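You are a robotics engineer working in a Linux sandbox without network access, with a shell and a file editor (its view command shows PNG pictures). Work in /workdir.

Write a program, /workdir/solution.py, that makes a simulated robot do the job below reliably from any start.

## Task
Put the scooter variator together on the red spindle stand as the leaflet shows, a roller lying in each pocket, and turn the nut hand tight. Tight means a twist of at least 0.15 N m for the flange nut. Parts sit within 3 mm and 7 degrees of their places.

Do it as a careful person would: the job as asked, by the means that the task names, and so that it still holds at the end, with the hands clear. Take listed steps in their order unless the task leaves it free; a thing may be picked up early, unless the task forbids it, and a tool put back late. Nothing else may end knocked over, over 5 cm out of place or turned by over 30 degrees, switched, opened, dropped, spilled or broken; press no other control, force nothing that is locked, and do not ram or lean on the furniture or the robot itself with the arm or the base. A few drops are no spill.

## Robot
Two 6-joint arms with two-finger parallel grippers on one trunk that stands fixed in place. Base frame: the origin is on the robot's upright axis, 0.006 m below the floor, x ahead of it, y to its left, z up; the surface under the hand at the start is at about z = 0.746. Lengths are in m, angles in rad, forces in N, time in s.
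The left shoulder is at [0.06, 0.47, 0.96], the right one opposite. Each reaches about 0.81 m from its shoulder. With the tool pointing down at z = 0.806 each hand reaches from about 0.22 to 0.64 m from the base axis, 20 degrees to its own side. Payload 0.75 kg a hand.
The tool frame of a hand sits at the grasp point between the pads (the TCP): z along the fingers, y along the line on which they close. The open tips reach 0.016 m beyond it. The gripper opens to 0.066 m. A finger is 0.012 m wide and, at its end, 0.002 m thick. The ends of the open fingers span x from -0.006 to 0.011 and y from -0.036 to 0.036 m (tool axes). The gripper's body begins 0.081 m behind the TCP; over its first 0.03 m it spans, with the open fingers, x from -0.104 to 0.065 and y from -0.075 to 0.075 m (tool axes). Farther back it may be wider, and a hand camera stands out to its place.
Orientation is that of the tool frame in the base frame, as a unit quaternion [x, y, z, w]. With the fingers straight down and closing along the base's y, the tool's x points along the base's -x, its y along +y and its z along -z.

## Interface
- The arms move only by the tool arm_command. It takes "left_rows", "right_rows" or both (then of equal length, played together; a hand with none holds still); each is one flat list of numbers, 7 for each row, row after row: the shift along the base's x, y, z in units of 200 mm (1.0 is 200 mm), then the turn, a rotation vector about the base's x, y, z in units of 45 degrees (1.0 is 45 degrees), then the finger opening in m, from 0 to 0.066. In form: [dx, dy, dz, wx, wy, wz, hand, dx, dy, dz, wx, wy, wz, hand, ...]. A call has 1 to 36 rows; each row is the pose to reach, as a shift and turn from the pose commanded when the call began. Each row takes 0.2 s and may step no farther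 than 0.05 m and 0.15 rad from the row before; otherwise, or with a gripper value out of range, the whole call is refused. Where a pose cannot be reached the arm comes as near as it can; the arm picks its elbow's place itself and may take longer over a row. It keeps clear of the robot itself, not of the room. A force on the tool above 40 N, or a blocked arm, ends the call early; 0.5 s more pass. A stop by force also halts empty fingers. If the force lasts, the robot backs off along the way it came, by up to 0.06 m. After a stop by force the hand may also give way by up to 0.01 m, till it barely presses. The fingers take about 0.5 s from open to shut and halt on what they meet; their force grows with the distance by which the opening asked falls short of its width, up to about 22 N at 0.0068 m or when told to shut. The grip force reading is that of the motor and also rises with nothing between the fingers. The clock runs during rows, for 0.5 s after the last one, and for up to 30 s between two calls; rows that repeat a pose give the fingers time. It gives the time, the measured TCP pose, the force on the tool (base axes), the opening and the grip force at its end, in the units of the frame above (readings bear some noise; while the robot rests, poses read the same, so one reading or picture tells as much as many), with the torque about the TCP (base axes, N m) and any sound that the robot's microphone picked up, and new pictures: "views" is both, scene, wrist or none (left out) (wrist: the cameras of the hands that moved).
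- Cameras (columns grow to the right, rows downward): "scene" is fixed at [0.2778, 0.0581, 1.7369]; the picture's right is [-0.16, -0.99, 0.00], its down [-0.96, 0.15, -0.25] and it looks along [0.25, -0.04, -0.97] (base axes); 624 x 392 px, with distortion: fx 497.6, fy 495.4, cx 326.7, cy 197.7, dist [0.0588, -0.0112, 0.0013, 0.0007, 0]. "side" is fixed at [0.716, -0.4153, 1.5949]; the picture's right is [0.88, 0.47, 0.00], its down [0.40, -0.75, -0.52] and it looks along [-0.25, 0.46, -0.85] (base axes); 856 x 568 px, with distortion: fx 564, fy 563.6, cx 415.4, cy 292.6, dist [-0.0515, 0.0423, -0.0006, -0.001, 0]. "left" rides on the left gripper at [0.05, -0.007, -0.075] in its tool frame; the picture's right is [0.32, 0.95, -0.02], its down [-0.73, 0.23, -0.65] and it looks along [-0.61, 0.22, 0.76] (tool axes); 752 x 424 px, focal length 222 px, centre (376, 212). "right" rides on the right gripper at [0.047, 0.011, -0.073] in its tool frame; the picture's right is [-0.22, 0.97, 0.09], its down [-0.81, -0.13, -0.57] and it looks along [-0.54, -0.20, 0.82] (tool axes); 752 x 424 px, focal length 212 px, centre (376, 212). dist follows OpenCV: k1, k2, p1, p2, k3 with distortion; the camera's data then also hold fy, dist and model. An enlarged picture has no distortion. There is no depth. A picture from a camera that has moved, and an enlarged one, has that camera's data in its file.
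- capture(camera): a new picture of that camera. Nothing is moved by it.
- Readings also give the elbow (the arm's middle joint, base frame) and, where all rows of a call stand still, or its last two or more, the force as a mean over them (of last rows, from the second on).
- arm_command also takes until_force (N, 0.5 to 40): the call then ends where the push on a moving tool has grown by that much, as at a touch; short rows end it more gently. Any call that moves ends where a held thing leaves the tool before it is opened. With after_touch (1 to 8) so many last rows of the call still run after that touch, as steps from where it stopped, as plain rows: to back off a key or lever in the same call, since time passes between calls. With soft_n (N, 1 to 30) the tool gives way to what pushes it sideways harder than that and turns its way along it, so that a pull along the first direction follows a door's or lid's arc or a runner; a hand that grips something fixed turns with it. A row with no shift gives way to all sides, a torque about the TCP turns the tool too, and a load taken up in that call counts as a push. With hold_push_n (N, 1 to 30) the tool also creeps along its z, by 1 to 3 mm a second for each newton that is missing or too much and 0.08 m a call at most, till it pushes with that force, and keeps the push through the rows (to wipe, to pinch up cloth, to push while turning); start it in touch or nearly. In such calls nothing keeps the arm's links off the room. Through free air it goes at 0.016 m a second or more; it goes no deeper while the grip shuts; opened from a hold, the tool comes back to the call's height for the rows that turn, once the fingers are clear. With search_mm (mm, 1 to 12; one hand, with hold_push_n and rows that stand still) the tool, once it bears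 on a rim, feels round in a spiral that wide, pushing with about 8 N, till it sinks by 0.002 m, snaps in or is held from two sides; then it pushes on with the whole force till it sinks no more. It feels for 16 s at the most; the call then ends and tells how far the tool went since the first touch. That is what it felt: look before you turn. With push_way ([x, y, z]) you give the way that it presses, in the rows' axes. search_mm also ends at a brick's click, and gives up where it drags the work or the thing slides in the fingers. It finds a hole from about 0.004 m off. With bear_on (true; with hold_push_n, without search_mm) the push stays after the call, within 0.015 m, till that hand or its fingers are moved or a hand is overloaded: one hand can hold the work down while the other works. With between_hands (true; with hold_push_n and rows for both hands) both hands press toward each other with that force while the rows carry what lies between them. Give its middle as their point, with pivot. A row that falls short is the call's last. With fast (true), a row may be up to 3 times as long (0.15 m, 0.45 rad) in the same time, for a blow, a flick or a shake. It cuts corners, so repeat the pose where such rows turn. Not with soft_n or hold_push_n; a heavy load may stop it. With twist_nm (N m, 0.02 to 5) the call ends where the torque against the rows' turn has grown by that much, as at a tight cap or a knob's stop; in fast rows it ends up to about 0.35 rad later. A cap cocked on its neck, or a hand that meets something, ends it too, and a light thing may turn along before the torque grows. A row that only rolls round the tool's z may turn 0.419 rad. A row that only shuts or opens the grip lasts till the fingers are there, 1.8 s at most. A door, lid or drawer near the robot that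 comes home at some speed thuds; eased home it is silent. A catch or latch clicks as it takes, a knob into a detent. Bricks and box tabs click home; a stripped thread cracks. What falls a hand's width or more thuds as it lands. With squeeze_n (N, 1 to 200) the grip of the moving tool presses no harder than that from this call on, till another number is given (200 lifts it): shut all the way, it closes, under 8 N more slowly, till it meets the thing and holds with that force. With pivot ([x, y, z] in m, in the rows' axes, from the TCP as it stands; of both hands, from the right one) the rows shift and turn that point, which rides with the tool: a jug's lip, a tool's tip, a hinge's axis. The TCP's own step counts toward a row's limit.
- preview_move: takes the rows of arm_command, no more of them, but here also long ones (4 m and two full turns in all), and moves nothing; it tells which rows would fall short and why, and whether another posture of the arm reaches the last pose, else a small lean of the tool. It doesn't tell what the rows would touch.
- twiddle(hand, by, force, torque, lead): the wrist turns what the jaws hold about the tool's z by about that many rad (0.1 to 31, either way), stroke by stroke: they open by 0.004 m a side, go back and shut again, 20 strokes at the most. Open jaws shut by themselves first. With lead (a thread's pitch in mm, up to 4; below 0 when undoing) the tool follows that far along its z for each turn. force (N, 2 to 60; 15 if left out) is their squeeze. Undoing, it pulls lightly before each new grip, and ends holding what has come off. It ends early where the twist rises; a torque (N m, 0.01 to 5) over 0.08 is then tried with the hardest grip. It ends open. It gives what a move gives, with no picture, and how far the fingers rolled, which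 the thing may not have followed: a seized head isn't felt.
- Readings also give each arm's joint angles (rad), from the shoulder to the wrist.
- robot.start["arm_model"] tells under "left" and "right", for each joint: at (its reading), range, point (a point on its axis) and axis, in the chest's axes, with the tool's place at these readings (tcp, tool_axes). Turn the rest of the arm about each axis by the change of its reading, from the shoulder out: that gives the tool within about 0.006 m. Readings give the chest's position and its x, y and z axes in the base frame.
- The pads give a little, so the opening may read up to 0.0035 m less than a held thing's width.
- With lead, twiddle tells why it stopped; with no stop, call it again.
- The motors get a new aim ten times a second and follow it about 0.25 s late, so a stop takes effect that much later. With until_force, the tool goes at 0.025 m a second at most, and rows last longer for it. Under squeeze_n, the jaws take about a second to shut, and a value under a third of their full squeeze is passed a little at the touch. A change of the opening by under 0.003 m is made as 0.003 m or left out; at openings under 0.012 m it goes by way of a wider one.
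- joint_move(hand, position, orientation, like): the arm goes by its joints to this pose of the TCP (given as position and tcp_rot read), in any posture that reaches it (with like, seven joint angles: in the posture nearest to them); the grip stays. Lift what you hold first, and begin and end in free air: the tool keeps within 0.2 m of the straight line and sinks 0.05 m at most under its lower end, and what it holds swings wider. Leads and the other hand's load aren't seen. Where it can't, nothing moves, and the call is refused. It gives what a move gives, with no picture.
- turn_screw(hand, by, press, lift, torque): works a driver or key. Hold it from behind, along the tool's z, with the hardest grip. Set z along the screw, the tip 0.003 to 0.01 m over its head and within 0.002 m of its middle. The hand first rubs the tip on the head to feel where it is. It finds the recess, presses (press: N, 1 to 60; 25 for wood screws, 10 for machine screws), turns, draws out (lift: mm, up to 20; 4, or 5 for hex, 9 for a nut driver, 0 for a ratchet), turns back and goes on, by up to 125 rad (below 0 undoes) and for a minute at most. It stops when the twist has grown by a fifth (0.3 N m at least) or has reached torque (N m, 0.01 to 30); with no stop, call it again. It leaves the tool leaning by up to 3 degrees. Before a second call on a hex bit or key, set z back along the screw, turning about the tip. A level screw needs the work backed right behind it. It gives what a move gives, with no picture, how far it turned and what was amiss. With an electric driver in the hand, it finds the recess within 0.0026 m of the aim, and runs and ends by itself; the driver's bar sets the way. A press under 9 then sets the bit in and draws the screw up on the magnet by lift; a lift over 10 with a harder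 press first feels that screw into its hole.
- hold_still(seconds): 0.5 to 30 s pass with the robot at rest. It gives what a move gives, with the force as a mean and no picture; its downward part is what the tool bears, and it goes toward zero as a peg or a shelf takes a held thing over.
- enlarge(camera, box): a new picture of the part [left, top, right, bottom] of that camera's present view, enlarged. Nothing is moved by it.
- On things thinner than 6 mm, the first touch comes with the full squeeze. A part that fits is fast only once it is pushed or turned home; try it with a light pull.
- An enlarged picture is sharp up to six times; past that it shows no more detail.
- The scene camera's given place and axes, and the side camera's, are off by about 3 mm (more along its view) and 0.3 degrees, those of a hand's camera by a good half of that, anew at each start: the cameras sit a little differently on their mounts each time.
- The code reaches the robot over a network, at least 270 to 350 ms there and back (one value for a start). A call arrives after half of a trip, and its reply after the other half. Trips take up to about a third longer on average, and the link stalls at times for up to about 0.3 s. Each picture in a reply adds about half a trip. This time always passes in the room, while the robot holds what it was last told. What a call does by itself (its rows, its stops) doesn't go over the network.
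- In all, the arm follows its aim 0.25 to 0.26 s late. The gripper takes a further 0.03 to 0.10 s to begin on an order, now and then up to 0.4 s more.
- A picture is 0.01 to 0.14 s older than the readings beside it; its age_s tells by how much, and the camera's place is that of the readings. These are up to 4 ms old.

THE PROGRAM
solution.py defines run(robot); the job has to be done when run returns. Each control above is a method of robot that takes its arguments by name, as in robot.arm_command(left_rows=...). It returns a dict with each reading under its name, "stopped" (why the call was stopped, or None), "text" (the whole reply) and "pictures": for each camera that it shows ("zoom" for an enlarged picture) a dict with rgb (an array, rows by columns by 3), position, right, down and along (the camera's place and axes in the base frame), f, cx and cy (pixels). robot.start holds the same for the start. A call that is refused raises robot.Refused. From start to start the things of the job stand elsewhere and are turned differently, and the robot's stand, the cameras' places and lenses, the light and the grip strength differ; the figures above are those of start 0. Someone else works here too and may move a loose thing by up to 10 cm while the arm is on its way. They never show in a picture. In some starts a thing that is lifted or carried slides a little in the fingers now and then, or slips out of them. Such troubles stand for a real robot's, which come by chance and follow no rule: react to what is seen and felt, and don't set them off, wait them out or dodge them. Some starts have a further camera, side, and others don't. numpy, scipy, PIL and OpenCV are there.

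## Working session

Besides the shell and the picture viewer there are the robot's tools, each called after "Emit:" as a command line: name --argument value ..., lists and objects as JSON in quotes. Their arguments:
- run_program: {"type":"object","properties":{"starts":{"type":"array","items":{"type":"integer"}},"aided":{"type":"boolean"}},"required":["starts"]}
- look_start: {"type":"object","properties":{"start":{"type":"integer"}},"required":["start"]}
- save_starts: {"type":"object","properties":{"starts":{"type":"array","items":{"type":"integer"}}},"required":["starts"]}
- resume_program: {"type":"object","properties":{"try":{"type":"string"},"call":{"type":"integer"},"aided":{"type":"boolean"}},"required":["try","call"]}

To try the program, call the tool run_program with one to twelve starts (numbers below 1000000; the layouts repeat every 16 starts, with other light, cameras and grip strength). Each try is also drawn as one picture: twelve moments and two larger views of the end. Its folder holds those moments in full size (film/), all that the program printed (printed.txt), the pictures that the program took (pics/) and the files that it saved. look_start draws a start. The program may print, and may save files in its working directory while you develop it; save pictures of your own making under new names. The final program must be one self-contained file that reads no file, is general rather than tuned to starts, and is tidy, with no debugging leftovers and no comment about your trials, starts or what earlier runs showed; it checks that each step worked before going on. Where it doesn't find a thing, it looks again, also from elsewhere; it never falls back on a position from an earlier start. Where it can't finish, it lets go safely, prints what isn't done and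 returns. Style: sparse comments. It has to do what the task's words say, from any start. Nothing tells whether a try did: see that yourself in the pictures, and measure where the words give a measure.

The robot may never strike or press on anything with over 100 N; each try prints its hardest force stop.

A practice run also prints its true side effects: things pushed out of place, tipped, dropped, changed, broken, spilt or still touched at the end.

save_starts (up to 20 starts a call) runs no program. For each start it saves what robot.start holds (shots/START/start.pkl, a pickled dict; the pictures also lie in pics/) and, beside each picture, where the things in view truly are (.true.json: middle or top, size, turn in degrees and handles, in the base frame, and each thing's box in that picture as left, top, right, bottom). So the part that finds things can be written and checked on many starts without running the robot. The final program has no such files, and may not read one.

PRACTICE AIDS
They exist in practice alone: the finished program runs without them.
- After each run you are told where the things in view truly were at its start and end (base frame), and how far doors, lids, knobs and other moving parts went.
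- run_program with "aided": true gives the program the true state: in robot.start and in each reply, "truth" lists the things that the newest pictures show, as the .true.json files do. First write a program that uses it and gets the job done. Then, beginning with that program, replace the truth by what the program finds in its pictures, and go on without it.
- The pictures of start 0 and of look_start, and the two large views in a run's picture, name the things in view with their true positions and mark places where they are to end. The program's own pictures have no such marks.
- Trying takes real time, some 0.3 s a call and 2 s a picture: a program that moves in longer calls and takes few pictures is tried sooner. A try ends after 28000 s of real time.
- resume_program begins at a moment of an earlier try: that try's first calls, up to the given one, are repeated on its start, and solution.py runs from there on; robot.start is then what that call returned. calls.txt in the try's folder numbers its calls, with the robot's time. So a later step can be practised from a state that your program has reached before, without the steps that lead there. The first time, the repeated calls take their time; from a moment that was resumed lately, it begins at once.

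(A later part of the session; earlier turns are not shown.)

```bash
cd /workdir && cat src/c_parts.py src/d_vision.py
```

```text
# ---------------------------------------------------------------- the parts (drawing sizes, mm)

NOMINAL_SCALE = 0.96
MIRROR = np.diag([1.0, -1, 1])


def spindle_shape(scale):
    s = Shape(scale, 3)
    s.lathe([(0, 17.3), (18, 17.3), (18, 25), (7, 25), (7, 79.8), (5.9, 80.3), (5.9, 94.1), (5, 96), (0, 96)],
            smooth=(5,))
    return s


def stand_shape(scale):
    s = spindle_shape(scale)
    s.box((-62.5, 62.5), (-62.5, 62.5), (4.4, 15.8))
    for k in range(4):
        for z in (4.4, 15.8):
            s.line([(62.5, -58, z), (62.5, 58, z)], rot(EZ * k * 90 * DEG))
    return s


def bush_shape(scale, outer, inner, height, outer_bevel, inner_bevel):
    s = Shape(scale, 1.3)
    a, b = outer_bevel, inner_bevel
    s.lathe([(inner + b, 0), (outer - a, 0), (outer, a), (outer, height - a), (outer - a, height),
             (inner + b, height), (inner, height - b), (inner, b)])
    return s


def sheave_shape(scale):
    """One of its ribs stands on the x axis."""
    s = Shape(scale, 2.5)
    s.lathe([(12.1, 0), (16.2, 0), (54, 10.1), (54, 13.2), (50.9, 13.2), (50.9, 34), (47.3, 34), (47.3, 13),
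             (16.2, 13), (16.21, 32), (12.1, 32)], smooth=(7, 8))
    for k in range(6):
        R = rot(EZ * (30 + 60 * k) * DEG)
        for half in (R, R @ MIRROR):
            for y in (7.43, 10.57):
                s.line([(20, y, 25), (44, y, 25)], half)
            s.box((15, 46), (7.43, 10.57), (11, 25), half)
        s.line([(46.9, -6, 27), (46.9, 6, 27)], R)
    s.spacing = 1.5
    for k in range(3):
        R = rot(EZ * 120 * k * DEG)
        for y in (-1.55, 1.55):
            s.line([(38.95, y, 24), (38.95, y, 46), (47.9, y, 46), (47.9, y, 34)], R)
        s.box((38.95, 47.9), (-1.55, 1.55), (11, 46), R)
    return s


def roller_shape(scale):
    s = Shape(scale, 1.0)
    s.lathe([(2.15, -7), (6.8, -7), (8.4, -7), (9, -6.4), (9, 6.4), (8.4, 7), (6.8, 7), (2.15, 7)])
    return s


def plate_shape(scale):
    """One of its notches lies on the x axis."""
    def beside_notch(P):
        a, r = wrap(np.arctan2(P[:, 1], P[:, 0]), 120 * DEG), np.hypot(P[:, 0], P[:, 1])
        return (np.abs(r * np.sin(a)) > 6.55) | (r * np.cos(a) < 33.75)

    s = Shape(scale, 1.8)
    s.lathe([(7.08, 0), (44.5, 0), (44.5, 2.5), (13, 2.5), (13, 15.5), (12.5, 16), (7.08, 16)], keep=beside_notch)
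    for k in range(3):
        for z in (0, 2.5):
            s.line([(44, -6.44, z), (33.85, -6.44, z), (33.85, 6.44, z), (44, 6.44, z)], rot(EZ * 120 * k * DEG))
    return s


def piece_shape(scale):
    """Its slot opens along x."""
    s = Shape(scale, 0.8)
    for half in (np.eye(3), MIRROR):
        s.line([(-6, 0, 16), (-6, 9.5, 16), (5, 9.5, 16), (5, 1.8, 16), (-1.95, 1.8, 16), (-1.95, 0, 16)], half)
        for x in (-6, 5):
            s.line([(x, 9.5, 16), (x, 9.5, 8), (x, 6, 8), (x, 6, 1)], half)
        s.line([(-6, 9.5, 8), (5, 9.5, 8)], half)
        s.line([(-6, 6, 1), (5, 6, 1)], half)
        s.line([(5, 1.8, 16), (5, 1.8, 1)], half)
        s.line([(-6, 0, 0), (-6, 5, 0)], half)
        s.box((-6, 5), (1.8, 9.5), (8, 16), half)
        s.box((-6, 5), (1.8, 6), (0, 16), half)
    s.box((-6, -1.95), (-6, 6), (0, 16))
    return s


def nut_shape(scale):
    """One of its flats faces along x."""
    s = Shape(scale, 1.0)
    s.lathe([(6.32, 0), (12.5, 0), (12.5, 1.45), (9.3, 1.45), (9.2, 11.5), (6.32, 11.5)], smooth=(3, 4))
    for k in range(6):
        R = rot(EZ * 60 * k * DEG)
        s.line([(9.53, -5.5, 11.5), (9.53, 5.5, 11.5), (9.53, 5.5, 1.5), (9.53, -5.5, 1.5)], R)
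        s.box((6.6, 9.53), (-5.5, 5.5), (0, 11.5), R)
    return s


def part_shapes(scale):
    return {'stand': stand_shape(scale), 'spindle': spindle_shape(scale),
            'boss': bush_shape(scale, 12, 7.15, 35, 1, 1), 'sheave': sheave_shape(scale),
            'roller': roller_shape(scale), 'plate': plate_shape(scale), 'piece': piece_shape(scale),
            'spacer': bush_shape(scale, 13, 7.11, 9, 0.42, 0.82), 'nut': nut_shape(scale)}


# ---------------------------------------------------------------- pictures

SPREADS = (12, 10, 8, 8, 6, 5, 4, 3, 3, 2, 2, 1.5, 1.5, 1.5)


class View:
    """A pinhole picture; its camera pose T may be given in any frame."""

    BINS = 12

    def __init__(self, picture, T=None):
        self.rgb = np.ascontiguousarray(picture['rgb'])
        self.h, self.w = self.rgb.shape[:2]
        self.f, self.c = picture['f'], np.array([picture['cx'], picture['cy']]) - 0.5
        self.T = camera_pose(picture) if T is None else T
        self.blockers = []
        self._tensor, self._maps = None, {}

    @property
    def eye(self):
        return self.T[:3, 3]

    def project(self, X):
        Y = (np.asarray(X) - self.eye) @ self.T[:3, :3]
        return self.f * Y[..., :2] / np.maximum(Y[..., 2:], 1e-4) + self.c

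    def depth(self, X):
        return (np.asarray(X) - self.eye) @ self.T[:3, 2]

    def ray(self, uv):
        return self.T[:3, :3] @ np.r_[(np.asarray(uv) - self.c) / self.f, 1]

    def on_level(self, uv, z):
        ray = self.ray(uv)
        return self.eye + ray * (z - self.eye[2]) / ray[2]

    def inside(self, uv, margin=3):
        return (uv.min(-1) > margin) & (uv[..., 0] < self.w - 1 - margin) & (uv[..., 1] < self.h - 1 - margin)

    def clear(self, X):
        free = self.depth(X) > 0.01
        for shape, T in self.blockers:
            free[free] = ~shape.hides(apply(inv(T), X[free]), apply(inv(T), self.eye))
        return free

    def shown(self, shape, T, margin=3):
        X, D = shape.edges(apply(inv(T), self.eye))
        W = apply(T, X)
        ok = self.inside(self.project(W), margin)
        ok[ok] = self.clear(W[ok])
        return X[ok], D[ok]

    def outline(self, X, D, T):
        W = apply(T, X)
        uv = self.project(W)
        t = unit(self.project(W + 1e-5 * D @ T[:3, :3].T) - uv)
        return W, uv, np.c_[-t[:, 1], t[:, 0]]

    @property
    def tensor(self):
        """Colour structure tensor, in units of the faintest edge that stands out of the grain."""
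        if self._tensor is None:
            img = cv2.GaussianBlur(np.sqrt(self.rgb.astype(np.float32) + 8), (0, 0), 1.0)
            gx, gy = cv2.Scharr(img, -1, 1, 0, scale=1 / 32), cv2.Scharr(img, -1, 0, 1, scale=1 / 32)
            total = np.ones((1, 3), np.float32)
            J = cv2.merge([cv2.transform(a * b, total) for a, b in ((gx, gx), (gx, gy), (gy, gy))])
            grain = np.sqrt(np.median(J[::4, ::4, 0] + J[::4, ::4, 2]))
            self._tensor = J / np.float32(np.hypot(2.2 * grain, 0.07) ** 2)
        return self._tensor

    def nearest_edges(self, uv, normal, spread):
        """For each point, the offset along its normal to the likeliest edge, and how clear that edge is."""
        reach = int(2.5 * spread) + 2
        steps = np.arange(-reach, reach + 1, dtype=np.float32)
        n = normal.astype(np.float32)
        nx, ny = n[:, :1], n[:, 1:]
        at = uv.astype(np.float32)
        J = cv2.remap(self.tensor, at[:, :1] + nx * steps, at[:, 1:] + ny * steps, cv2.INTER_LINEAR)
        across = J[..., 0] * nx * nx + 2 * J[..., 1] * nx * ny + J[..., 2] * ny * ny
        along = J[..., 0] + J[..., 2] - across
        r = np.sqrt(np.maximum(across, 0))
        before, mid, after = r[:, :-2], r[:, 1:-1], r[:, 2:]
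        peak = (mid > before) & (mid >= after) & (mid > 0.7) & (across > 4 * along)[:, 1:-1]
        offset = steps[1:-1] + peak * (after - before) / np.maximum(2 * (2 * mid - before - after), 1e-6)
        clarity = peak * mid * mid / (mid * mid + 1)
        best = np.argmax(clarity * mid ** 0.2 * np.exp(-0.5 * (offset / spread) ** 2), axis=1)
        rows = np.arange(len(uv))
        return offset[rows, best], clarity[rows, best]

    def edge_maps(self, cell):
        """Per edge direction, a map (one value for each cell of pixels) of nearness to such an edge."""
        if cell not in self._maps:
            a, b, c = cv2.split(self.tensor)
            size = np.sqrt(cv2.magnitude(a - c, 2 * b))
            y, x = np.nonzero(size[1:-1, 1:-1] > 0.9)
            y, x = y + 1, x + 1
            angle, s = 0.5 * np.arctan2(2 * b[y, x], a[y, x] - c[y, x]), size[y, x]
            dx, dy = np.rint(np.cos(angle)).astype(int), np.rint(np.sin(angle)).astype(int)
            ridge = (s >= size[y + dy, x + dx]) & (s >= size[y - dy, x - dx])
            y, x, angle, s = y[ridge], x[ridge], angle[ridge], s[ridge]
            maps = np.zeros((self.BINS, self.h // cell + 1, self.w // cell + 1), np.float32)
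            where = angle / np.pi * self.BINS
            for step in (-1, 0, 1):
                k = np.rint(where).astype(int) + step
                value = s * s / (s * s + 2) * np.clip(1.75 - 1.25 * np.abs(k - where), 0, 1)
                np.maximum.at(maps, (k % self.BINS, y // cell, x // cell), value)
            for m in maps:
                near = cv2.dilate(m, np.ones((3, 3), np.uint8))
                m[:] = np.maximum(m, np.maximum(0.75 * near, 0.3 * cv2.dilate(near, np.ones((3, 3), np.uint8))))
            self._maps[cell] = maps - 0.5 * maps.mean(0)
        return self._maps[cell]

    def slide(self, uv, normal, reach, cell):
        """How well an outline matches at each shift of up to reach cells."""
        maps = self.edge_maps(cell)
        bins = np.rint(np.arctan2(normal[:, 1], normal[:, 0]) / np.pi * self.BINS).astype(int) % self.BINS
        size = 2 * reach + 1
        total = np.zeros((size, size), np.float32)
        H, W = maps.shape[1:]
        for k, (x, y) in zip(bins.tolist(), (np.floor((uv + 0.5) / cell).astype(int) - reach).tolist()):
            x0, y0, x1, y1 = max(x, 0), max(y, 0), min(x + size, W), min(y + size, H)
            if x0 < x1 and y0 < y1:
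                total[y0 - y:y1 - y, x0 - x:x1 - x] += maps[k, y0:y1, x0:x1]
        return total / max(len(uv), 1)

    def colours(self, X):
        uv = self.project(X)
        ok = self.inside(uv)
        ok[ok] = self.clear(X[ok])
        x, y = np.rint(uv[ok]).astype(int).T
        return self.rgb[y, x].astype(float)


def camera_pose(picture):
    axes = np.array([picture['right'], picture['down'], picture['along']], float).T
    return pose(Rotation.from_matrix(axes).as_matrix(), picture['position'])


def enlarge(robot, camera, whole, centre, radius):
    """The enlarged picture round a ball, for a camera whose whole view is given."""
    half = np.clip(radius * whole.f / max(whole.depth(centre), 0.02), whole.h / 12, whole.h / 2)
    half = np.array([half * whole.w / whole.h, half])
    middle = np.clip(whole.project(centre), half, [whole.w, whole.h] - half)
    return robot.enlarge(camera=camera, box=np.rint([*(middle - half), *(middle + half)]).astype(int).tolist())['pictures']['zoom']


def search(view, shape, guesses, reach, count=3):
    """The best matches as (score, pose) when each guessed pose is slid across the picture by up to reach."""
    found = []
    for T in guesses:
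        centre = apply(T, shape.centre)
        depth = view.depth(centre)
        if depth < 0.02:
            continue
        px = view.f / depth
        cell = int(np.clip(round(shape.radius * px / 28), 2, 5))
        X, D = view.shown(shape, T, -reach * px)
        if len(X) < 12:
            continue
        pick = np.linspace(0, len(X) - 1, min(len(X), 160)).astype(int)
        _, uv, normal = view.outline(X[pick], D[pick], T)
        cells = int(min(reach * px, view.w) / cell) + 1
        score = view.slide(uv, normal, cells, cell)
        for _ in range(count):
            y, x = np.unravel_index(np.argmax(score), score.shape)
            ray = view.ray(view.project(centre) + (np.array([x, y]) - cells) * cell)
            found.append((float(score[y, x]), shifted(T, view.eye + ray * depth - centre)))
            score[max(y - 2, 0):y + 3, max(x - 2, 0):x + 3] = -1
    return sorted(found, key=lambda item: -item[0])


class Fit:
    """A pose, how well its edges agree with the picture, how many of them show and what share of all that is."""

    def __init__(self, T, score=0.0, count=0, share=0.0):
        self.T, self.score, self.count, self.share = T, score, count, share


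def stiffness(shift, turn, R=np.eye(3)):
    """Information matrix of a pose known to these spreads along and about the axes R."""
    B = np.kron(np.eye(2), R)
    return B @ np.diag(1 / np.r_[np.broadcast_to(shift, 3), np.broadcast_to(turn, 3)] ** 2) @ B.T


def edge_terms(view, X, D, T, spread):
    """Rows (Jacobian, offset, weight, agreement) that pull the model's edges onto the picture's."""
    W, uv, normal = view.outline(X, D, T)
    offset, clarity = view.nearest_edges(uv, normal, spread)
    slope = np.c_[normal * view.f, -((uv - view.c) * normal).sum(1)] / view.depth(W)[:, None]
    slope = slope @ view.T[:3, :3].T
    weight = clarity / (1 + (offset / (0.6 * spread)) ** 2) ** 2
    return np.c_[slope, np.cross(W - T[:3, 3], slope)], offset, weight, clarity * np.exp(-0.5 * (offset / 1.2) ** 2)


def refine(view, shape, T, prior, about=None):
    """Fits the pose to the picture's edges, tied to the pose about by the information matrix prior."""
    about = T if about is None else about
    for i, spread in enumerate(SPREADS):
        if i % 5 == 0:
            X, D = view.shown(shape, T)
            if len(X) < 8:
                return Fit(T)
        J, offset, weight, agree = edge_terms(view, X, D, T, spread)
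        weight = weight / (0.8 * spread) ** 2
        T = moved(T, np.linalg.solve(J.T @ (J * weight[:, None]) + prior, J.T @ (weight * offset) + prior @ gap(T, about)))
    return Fit(T, float(agree.mean()), len(X), len(X) / max(len(shape.edges(apply(inv(T), view.eye))[0]), 1))


def locate(view, shape, guesses, reach, prior, tries=4, plausible=lambda fit: True):
    """The best plausible fit within reach of any of the guessed poses."""
    fits = [refine(view, shape, T, prior) for _, T in search(view, shape, guesses, reach, 2)[:tries]]
    return max(filter(plausible, fits), key=lambda fit: fit.score, default=Fit(guesses[0]))
```

```bash
cd /workdir && cat src/e_arm.py src/g_survey.py
```

```text
# ---------------------------------------------------------------- the arms

JOINTS = [0, 1, 3, 4, 5, 6]
DOWN = np.diag([-1.0, 1, -1])
TIP = np.array([3.3, 0, 16.3]) * MM
WIDE = 0.066
HAND = [((-32, 32), (-75, 75), (-200, -81)), ((32, 66), (-28, 28), (-95, -74)), ((-112, -32), (-28, 28), (-135, -95))]
HAND_CORNERS = np.array([(x, y, z) for xs, ys, zs in HAND for x in xs for y in ys for z in zs]) * MM


class Trouble(Exception):
    """A step did not work out."""


class Stopped(Trouble):
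    """The robot ended a move early."""


def attitude(yaw, tilt=0.0):
    """Fingers down and leaning toward yaw by tilt; the camera sits on the side opposite to yaw."""
    return rot(EZ * yaw) @ rot(-EY * tilt) @ DOWN


def finger_shape(opening, grow=-0.1):
    s = Shape(1, 2)
    for half in (np.eye(3), MIRROR):
        out = np.array([0, opening / 2 / MM, 0])
        tip = np.array([(8.24, 0, 16.44), (-1.6, -0.1, 16.22), (8.22, 1.79, 16.44), (-1.6, 1.79, 16.22)]) + out
        root = np.array([(23.86, 8.74, -65), (-30.63, 8.07, -65), (24.63, 37.74, -65), (-30.63, 37.74, -65)]) + out
        s.line([tip[0], tip[1], (tip[1] + root[1]) / 2], half)
        s.line([tip[2], 0.6 * tip[2] + 0.4 * root[2]], half)
        s.solid(np.vstack([tip, root]), half, grow)
        s.box((10, 27.5), out[1] + np.array([6.5, 38]), (-64, -46), half, grow)
    return s


def hand_shape(opening):
    s = finger_shape(opening)
    for box in HAND:
        s.box(*box)
    return s


def reading_pose(reply, side):
    return pose(Rotation.from_quat(reply[side + '_tcp_rot']).as_matrix(), reply[side + '_position'])


class Chain:
    def __init__(self, start, side):
        model = start['arm_model'][side]
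        chest = pose(Rotation.from_matrix(np.array(start['chest axes']).T).as_matrix(), start['chest position'])
        self.at, self.limits = np.array(model['at'])[JOINTS], np.array(model['range'])[JOINTS]
        self.points = apply(chest, np.array(model['point'])[JOINTS])
        self.axes = unit(np.array(model['axis'])[JOINTS] @ chest[:3, :3].T)
        self.home = chest @ pose(Rotation.from_matrix(np.array(model['tool_axes']).T).as_matrix(), model['tcp'])
        self.shoulder, self.wrist = self.points[1], apply(inv(self.home), self.points[4])
        self.reach = norm(self.points[2] - self.points[1]) + norm(self.points[4] - self.points[2])

    def frames(self, q):
        R, p, axes, points = np.eye(3), np.zeros(3), [], []
        for axis, point, angle in zip(self.axes, self.points, q - self.at):
            axes.append(R @ axis)
            points.append(R @ point + p)
            R = R @ rot(axis * angle)
            p = points[-1] - R @ point
        return pose(R, p) @ self.home, np.array(axes), np.array(points)

    def fk(self, q):
        return self.frames(q)[0]

    def jacobian(self, q):
        T, axes, points = self.frames(q)
        return np.vstack([np.cross(axes, T[:3, 3] - points).T, axes.T])

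    def ik(self, T, q):
        for _ in range(30):
            miss = gap(self.fk(q), T)
            if np.abs(miss).max() < 1e-5:
                break
            J = self.jacobian(q)
            step = np.linalg.solve(J.T @ J + 1e-5 * np.eye(6), J.T @ miss)
            q = q + step / max(1, np.abs(step).max() / 0.4)
        return q

    def solve(self, T):
        """The elbow-up posture for a pose."""
        before, after = (heading(apply(A, self.wrist) - self.shoulder) for A in (self.home, T))
        q = np.array([self.at[0] + self.axes[0, 2] * wrap(after - before), 0.6, 1.2, 0, 1.2, 0])
        A, axes, _ = self.frames(q)
        across = A[:3, :3].T @ turn_onto(T[:3, 2], A[:3, 2]) @ T[:3, 0]
        q[5] = heading(across) * (axes[5] @ A[:3, 2])
        return wrap(self.ik(T, q))


class Arm:
    """One arm. Poses are where the tool truly is, as far as the calibration knows; q are joint readings."""

    FRICTION = np.array([2.4, 14.5, 5.5, 1.7, 2.5, 1.8]) * 1e-3
    SAG = np.array([0, 39, 24, 0, 45, 0]) * 1e-3
    SCATTER = np.array([0.5, 1.5, 2.5, 1.2, 2.0, 2.0]) * 1e-3
    BREAKAWAY = np.array([0.5, 0.5, 3, 3, 8, 6]) * 1e-3
    SUBSETS = np.array([[bool(k >> j & 1) for j in range(6)] for k in range(1, 64)])

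    def __init__(self, robot, side):
        self.robot, self.side, self.sign = robot, side, 1 if side == 'left' else -1
        self.chain = Chain(robot.start, side)
        self.offsets, self.shift, self.bend = np.zeros(6), np.zeros(3), np.eye(4)
        self.trim, self.friction = np.zeros(6), self.FRICTION.copy()
        self.order, self.aim = WIDE, None
        self.note(robot.start)
        self.given_mount = inv(reading_pose(robot.start, side)) @ camera_pose(robot.start['pictures'][side])
        self.mount, self.pictures = self.given_mount, 1

    def note(self, reply):
        self.reply, self.opening = reply, reply[self.side + '_opening']
        self.q = self.chain.ik(reading_pose(reply, self.side), np.array(reply[self.side + '_joint angles'])[JOINTS])

    def pose_at(self, q):
        return shifted(self.chain.fk(q + self.offsets) @ self.bend, self.shift)

    @property
    def T(self):
        return self.pose_at(self.q)

    def joints_for(self, T, near=None):
        T = shifted(T, -self.shift) @ inv(self.bend)
        return (self.chain.solve(T) if near is None else self.chain.ik(T, near + self.offsets)) - self.offsets

    def slack(self, T):
        """How much farther the wrist could reach."""
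        return self.chain.reach - norm(apply(T, self.chain.wrist) - self.shift - self.chain.shoulder)

    def bearing(self, point):
        return heading(point - self.chain.shoulder)

    def reaches(self, T):
        if self.slack(T) < 0.012:
            return False
        q = self.joints_for(T)
        low, high = self.chain.limits.T
        spare = np.array([0.1, 0.02, 0.1, 0.1, 0.1, 0.15])
        return bool(norm(gap(self.pose_at(q), T)) < 1e-3 and q[4] > 0.2 and abs(q[3]) < 1.3
                    and np.all((q > low + spare) & (q < high - spare)))

    def lead(self, q, way):
        """The aim that brings the joints to q against gravity and friction when they come the given way."""
        return q + self.SAG * self.chain.jacobian(q)[2] + self.trim + way * self.friction

    def sync(self):
        """Gives the robot a known aim, from which the following rows count."""
        self.aim = self.chain.fk(self.lead(self.q, 0))
        self.note(self.robot.joint_move(hand=self.side, position=self.aim[:3, 3].tolist(),
                                        orientation=Rotation.from_matrix(self.aim[:3, :3]).as_quat().tolist(),
                                        like=np.insert(self.q, 2, 0).tolist()))

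    def command(self, aims, **options):
        rows, last = [], self.aim
        for aim in aims:
            step = gap(last, aim)
            n = int(max(norm(step[:3]) / 0.048, norm(step[3:]) / 0.145)) + 1
            rows += [moved(last, step * k / n) for k in range(1, n)] + [aim]
            last = aim
        for i in range(0, len(rows), 36):
            batch = rows[i:i + 36]
            flat = [np.r_[gap(self.aim, aim) / np.repeat([0.2, 45 * DEG], 3), self.order] for aim in batch]
            self.note(self.robot.arm_command(**{self.side + '_rows': np.ravel(flat).round(9).tolist()}, **options))
            self.aim = batch[-1]
            if self.reply['stopped']:
                self.aim = reading_pose(self.reply, self.side)
                raise Stopped(self.reply['stopped'])

    def follow(self, path, learn=True, way=None, **options):
        ways = np.clip(np.diff([self.q] + path, axis=0) * len(path) / 0.004, -1, 1) if way is None else [way]
        self.command([self.chain.fk(self.lead(q, w)) for q, w in zip(path, ways)], **options)
        if learn:
            miss = np.clip(path[-1] - self.q, -0.012, 0.012)
            self.trim = np.clip(self.trim + 0.25 * miss, -0.03, 0.03)
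            self.friction = np.clip(self.friction + 0.12 * miss * ways[-1], 0.4 * self.FRICTION, 1.4 * self.FRICTION)

    def line(self, T, step=0.012, **options):
        A, path = self.T, [self.q]
        way = gap(A, T)
        n = int(max(norm(way[:3]) / step, norm(way[3:]) / 0.1)) + 1
        for k in range(1, n + 1):
            path.append(self.joints_for(moved(A, way * k / n), path[-1]))
        self.follow(path[1:], **options)

    def swing(self, T, step=0.026):
        """Goes straight through free air, easing in and out, and turns the tool the way its joints allow."""
        start, way, path = self.T[:3, 3], self.joints_for(T) - self.q, []
        n = int(max(norm(T[:3, 3] - start) / step, np.abs(way).max() / 0.09)) + 2
        for share in np.sin(np.pi / 2 * np.arange(1, n + 1) / n) ** 2:
            q = self.q + way * share
            A = pose(self.pose_at(q)[:3, :3], start + (T[:3, 3] - start) * share)
            path.append(self.joints_for(self.within_reach(A, 0.01), q))
        self.follow(path)

    def within_reach(self, T, slack=0.02):
        while self.slack(T) < slack:
            T = shifted(T, -0.002 * toward(self.bearing(T[:3, 3])))
        return T

    def nudge(self, miss, tolerance):
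        """Corrects a small miss with those joints that do it with the least scatter."""
        J, miss = self.chain.jacobian(self.q + self.offsets) / tolerance[:, None], miss / tolerance
        scatter = (J ** 2).sum(0) * self.SCATTER ** 2
        steps = np.zeros(self.SUBSETS.shape)
        for step, used in zip(steps, self.SUBSETS):
            A = J[:, used]
            step[used] = np.linalg.solve(A.T @ A + 0.002 * np.diag((A ** 2).sum(0)), A.T @ miss)
        step = steps[np.argmin(((steps @ J.T - miss) ** 2).sum(1) + self.SUBSETS @ scatter)]
        self.follow([self.q + step], way=np.clip(step / self.BREAKAWAY, -1, 1))

    def settle(self, T, across=0.6 * MM, height=1.2 * MM, turn=1.0 * DEG, tries=12):
        tolerance = np.array([across, across, height, turn, turn, turn])
        for _ in range(tries):
            miss = gap(self.T, T)
            if np.all(np.abs(miss) < tolerance):
                return
            if norm(miss[:3]) > 0.004:
                self.line(T, 0.004)
            else:
                self.nudge(miss, tolerance)

    def jaws(self, opening):
        self.order = float(np.clip(opening, 0, WIDE))
        self.command([self.aim] * 2)

    def look(self, centre, radius):
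        """An enlarged picture of a ball in the room from the hand's camera."""
        whole = View(self.robot.start['pictures'][self.side], self.T @ self.mount)
        picture = enlarge(self.robot, self.side, whole, centre, radius)
        camera = camera_pose(picture)
        drift = gap(self.given_mount, inv(reading_pose(self.reply, self.side)) @ camera)
        if norm(drift[:3]) < MM:
            self.pictures += 1
            self.given_mount = moved(self.given_mount, drift / self.pictures)
        self.q = self.chain.ik(camera @ inv(self.given_mount), self.q)
        view = View(picture, self.T @ self.mount)
        view.blockers = [(finger_shape(self.opening, 0.7), self.T)]
        return view

    def find_mount(self):
        """Corrects the camera's place on the hand by the edges of the fingers."""
        view = self.look(apply(self.T, (0, 0, -0.005)), 0.028)
        view.T, view.blockers = self.given_mount, []
        fingers = finger_shape(self.opening, -0.4)
        fingers.points = fingers.points - view.eye
        fingers.hulls = []
        given = pose(None, view.eye)
        prior = stiffness(1.5 * MM, 0.15 * DEG)
        starts = [shifted(given, view.T[:3, :3] @ (x, y, 0) * MM) for x in (-2.5, 0, 2.5) for y in (-2.5, 0, 2.5)]
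        fit = max((refine(view, fingers, T, prior, given) for T in starts), key=lambda f: f.score)
        if fit.score > 0.6:
            self.mount = given @ inv(fit.T) @ view.T
        return fit.score > 0.6


# ---------------------------------------------------------------- finding things

def red_patches(view, level):
    """Middles of the red patches on a level, those most like the stand's base in area first."""
    r, g, b = cv2.split(cv2.GaussianBlur(view.rgb, (0, 0), 1).astype(np.float32))
    red = ((r > 1.7 * g + 10) & (g - b < 0.2 * (r - g))).astype(np.uint8)
    found = []
    for outline in cv2.findContours(red, cv2.RETR_EXTERNAL, cv2.CHAIN_APPROX_SIMPLE)[0]:
        corners = cv2.convexHull(outline)[:, 0]
        if cv2.contourArea(corners) > 200 and all(view.ray(uv)[2] < -0.2 for uv in corners):
            m = cv2.moments(np.float32([view.on_level(uv, level)[:2] / MM for uv in corners]))
            found.append((abs(np.log(m['m00'] / 120 ** 2)), np.array([m['m10'] / m['m00'] * MM, m['m01'] / m['m00'] * MM, level])))
    return [point for _, point in sorted(found, key=lambda item: item[0])]


def upright(up):
    """The turn that points a part's direction up."""
    return rot(EX * np.pi) if up[2] < -0.999 else turn_onto(up, EZ)


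def resting_poses(kind, shape, view, point, table):
    """The ways in which a part that shows toward a point may lie: on the table, on a board or across its edge."""
    spins = {'sheave': range(0, 120, 8), 'plate': range(0, 120, 12), 'nut': range(0, 60, 15), 'piece': range(0, 360, 12)}
    turns = [rot(EZ * a * DEG) for a in spins.get(kind, [0])]
    leans = {'sheave': (9, 18), 'plate': (9,), 'spacer': (20, 35), 'nut': (20, 35)}.get(kind, ())
    turns += [rot(toward(a * DEG) * lean * DEG) @ R for lean in leans for a in range(0, 360, 40) for R in turns]
    ups = [up for up in RESTS[kind] if up[2] < 1] + [unit(np.array([0, y, 1])) for y in (-2, 2) if kind == 'piece']
    turns += [rot(EZ * a * DEG) @ upright(up) for up in ups for a in range(0, 180 if kind in ROUND else 360, 12)]
    poses = []
    for R in turns:
        height = -((shape.points - shape.centre) @ R[2]).min()
        poses.append(pose(R, view.on_level(view.project(point), table + 0.006 + height) - R @ shape.centre))
    return poses


def busy_spots(view, level, radius):
    """Points on a level round which sharp edges run in several directions, the busiest first."""
    size = radius * view.f / view.depth(view.on_level((view.w / 2, view.h / 2), level)) / 4
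    strength = view.tensor[..., :1] + view.tensor[..., 2:]
    small = cv2.resize(view.tensor * strength / (strength ** 2 + 4), None, fx=0.25, fy=0.25, interpolation=cv2.INTER_AREA)
    a, b, c = cv2.split(cv2.GaussianBlur(small, (0, 0), 0.65 * size, borderType=cv2.BORDER_CONSTANT))
    busy = (a + c - cv2.magnitude(a - c, 2 * b)) / 2
    y, x = np.nonzero((busy == cv2.dilate(busy, np.ones((5, 5), np.uint8))) & (busy > np.percentile(busy, 30) + 0.08 / size))
    points = [view.on_level((4 * x[i] + 1.5, 4 * y[i] + 1.5), level) for i in np.argsort(-busy[y, x])]
    return [point for point in points if view.clear(point[None])[0]]


def coloured_like(kind, colours):
    """Which of the colours such a part may have."""
    r, g, b = colours.T
    top = colours.max(1)
    tint = 1 - colours.min(1) / (top + 1)
    if kind == 'roller':
        return (b > 1.3 * r + 8) & (b > 1.1 * g)
    if kind == 'plate':
        return (b < 0.78 * g) & (g > 0.66 * r) & (r > 0.85 * g)
    if kind in ('boss', 'nut'):
        return (top < 150) & (tint * top < 0.28 * top + 8)
    return (tint < 0.38) & (top > {'piece': 130, 'spacer': 90, 'sheave': 30}[kind])


def colour_share(view, kind, X):
    colours = view.colours(X)
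    return coloured_like(kind, colours).mean() if len(colours) else 0.0


def body_points(shape):
    rng = np.random.default_rng(0)
    return (rng.choice(shape.points, 400) + 4 * rng.choice(shape.points, 400)) / 5


def recognise(view, kind, shape, point, floor, reach):
    """The fit of a part that rests on a floor, or a board's height above it, near the line of sight to a point."""
    def plausible(fit):
        foot = apply(fit.T, shape.points)[:, 2].min() - floor
        return fit.share > 0.55 and -0.014 < foot < 0.024 and colour_share(view, kind, apply(fit.T, body)) > 0.5

    body = body_points(shape)
    if colour_share(view, kind, point + (body - shape.centre) * (1 + reach / shape.radius / 2)) < 0.12:
        return Fit(None)
    return locate(view, shape, resting_poses(kind, shape, view, point, floor), reach, stiffness(0.008, 10 * DEG), 8, plausible)
```

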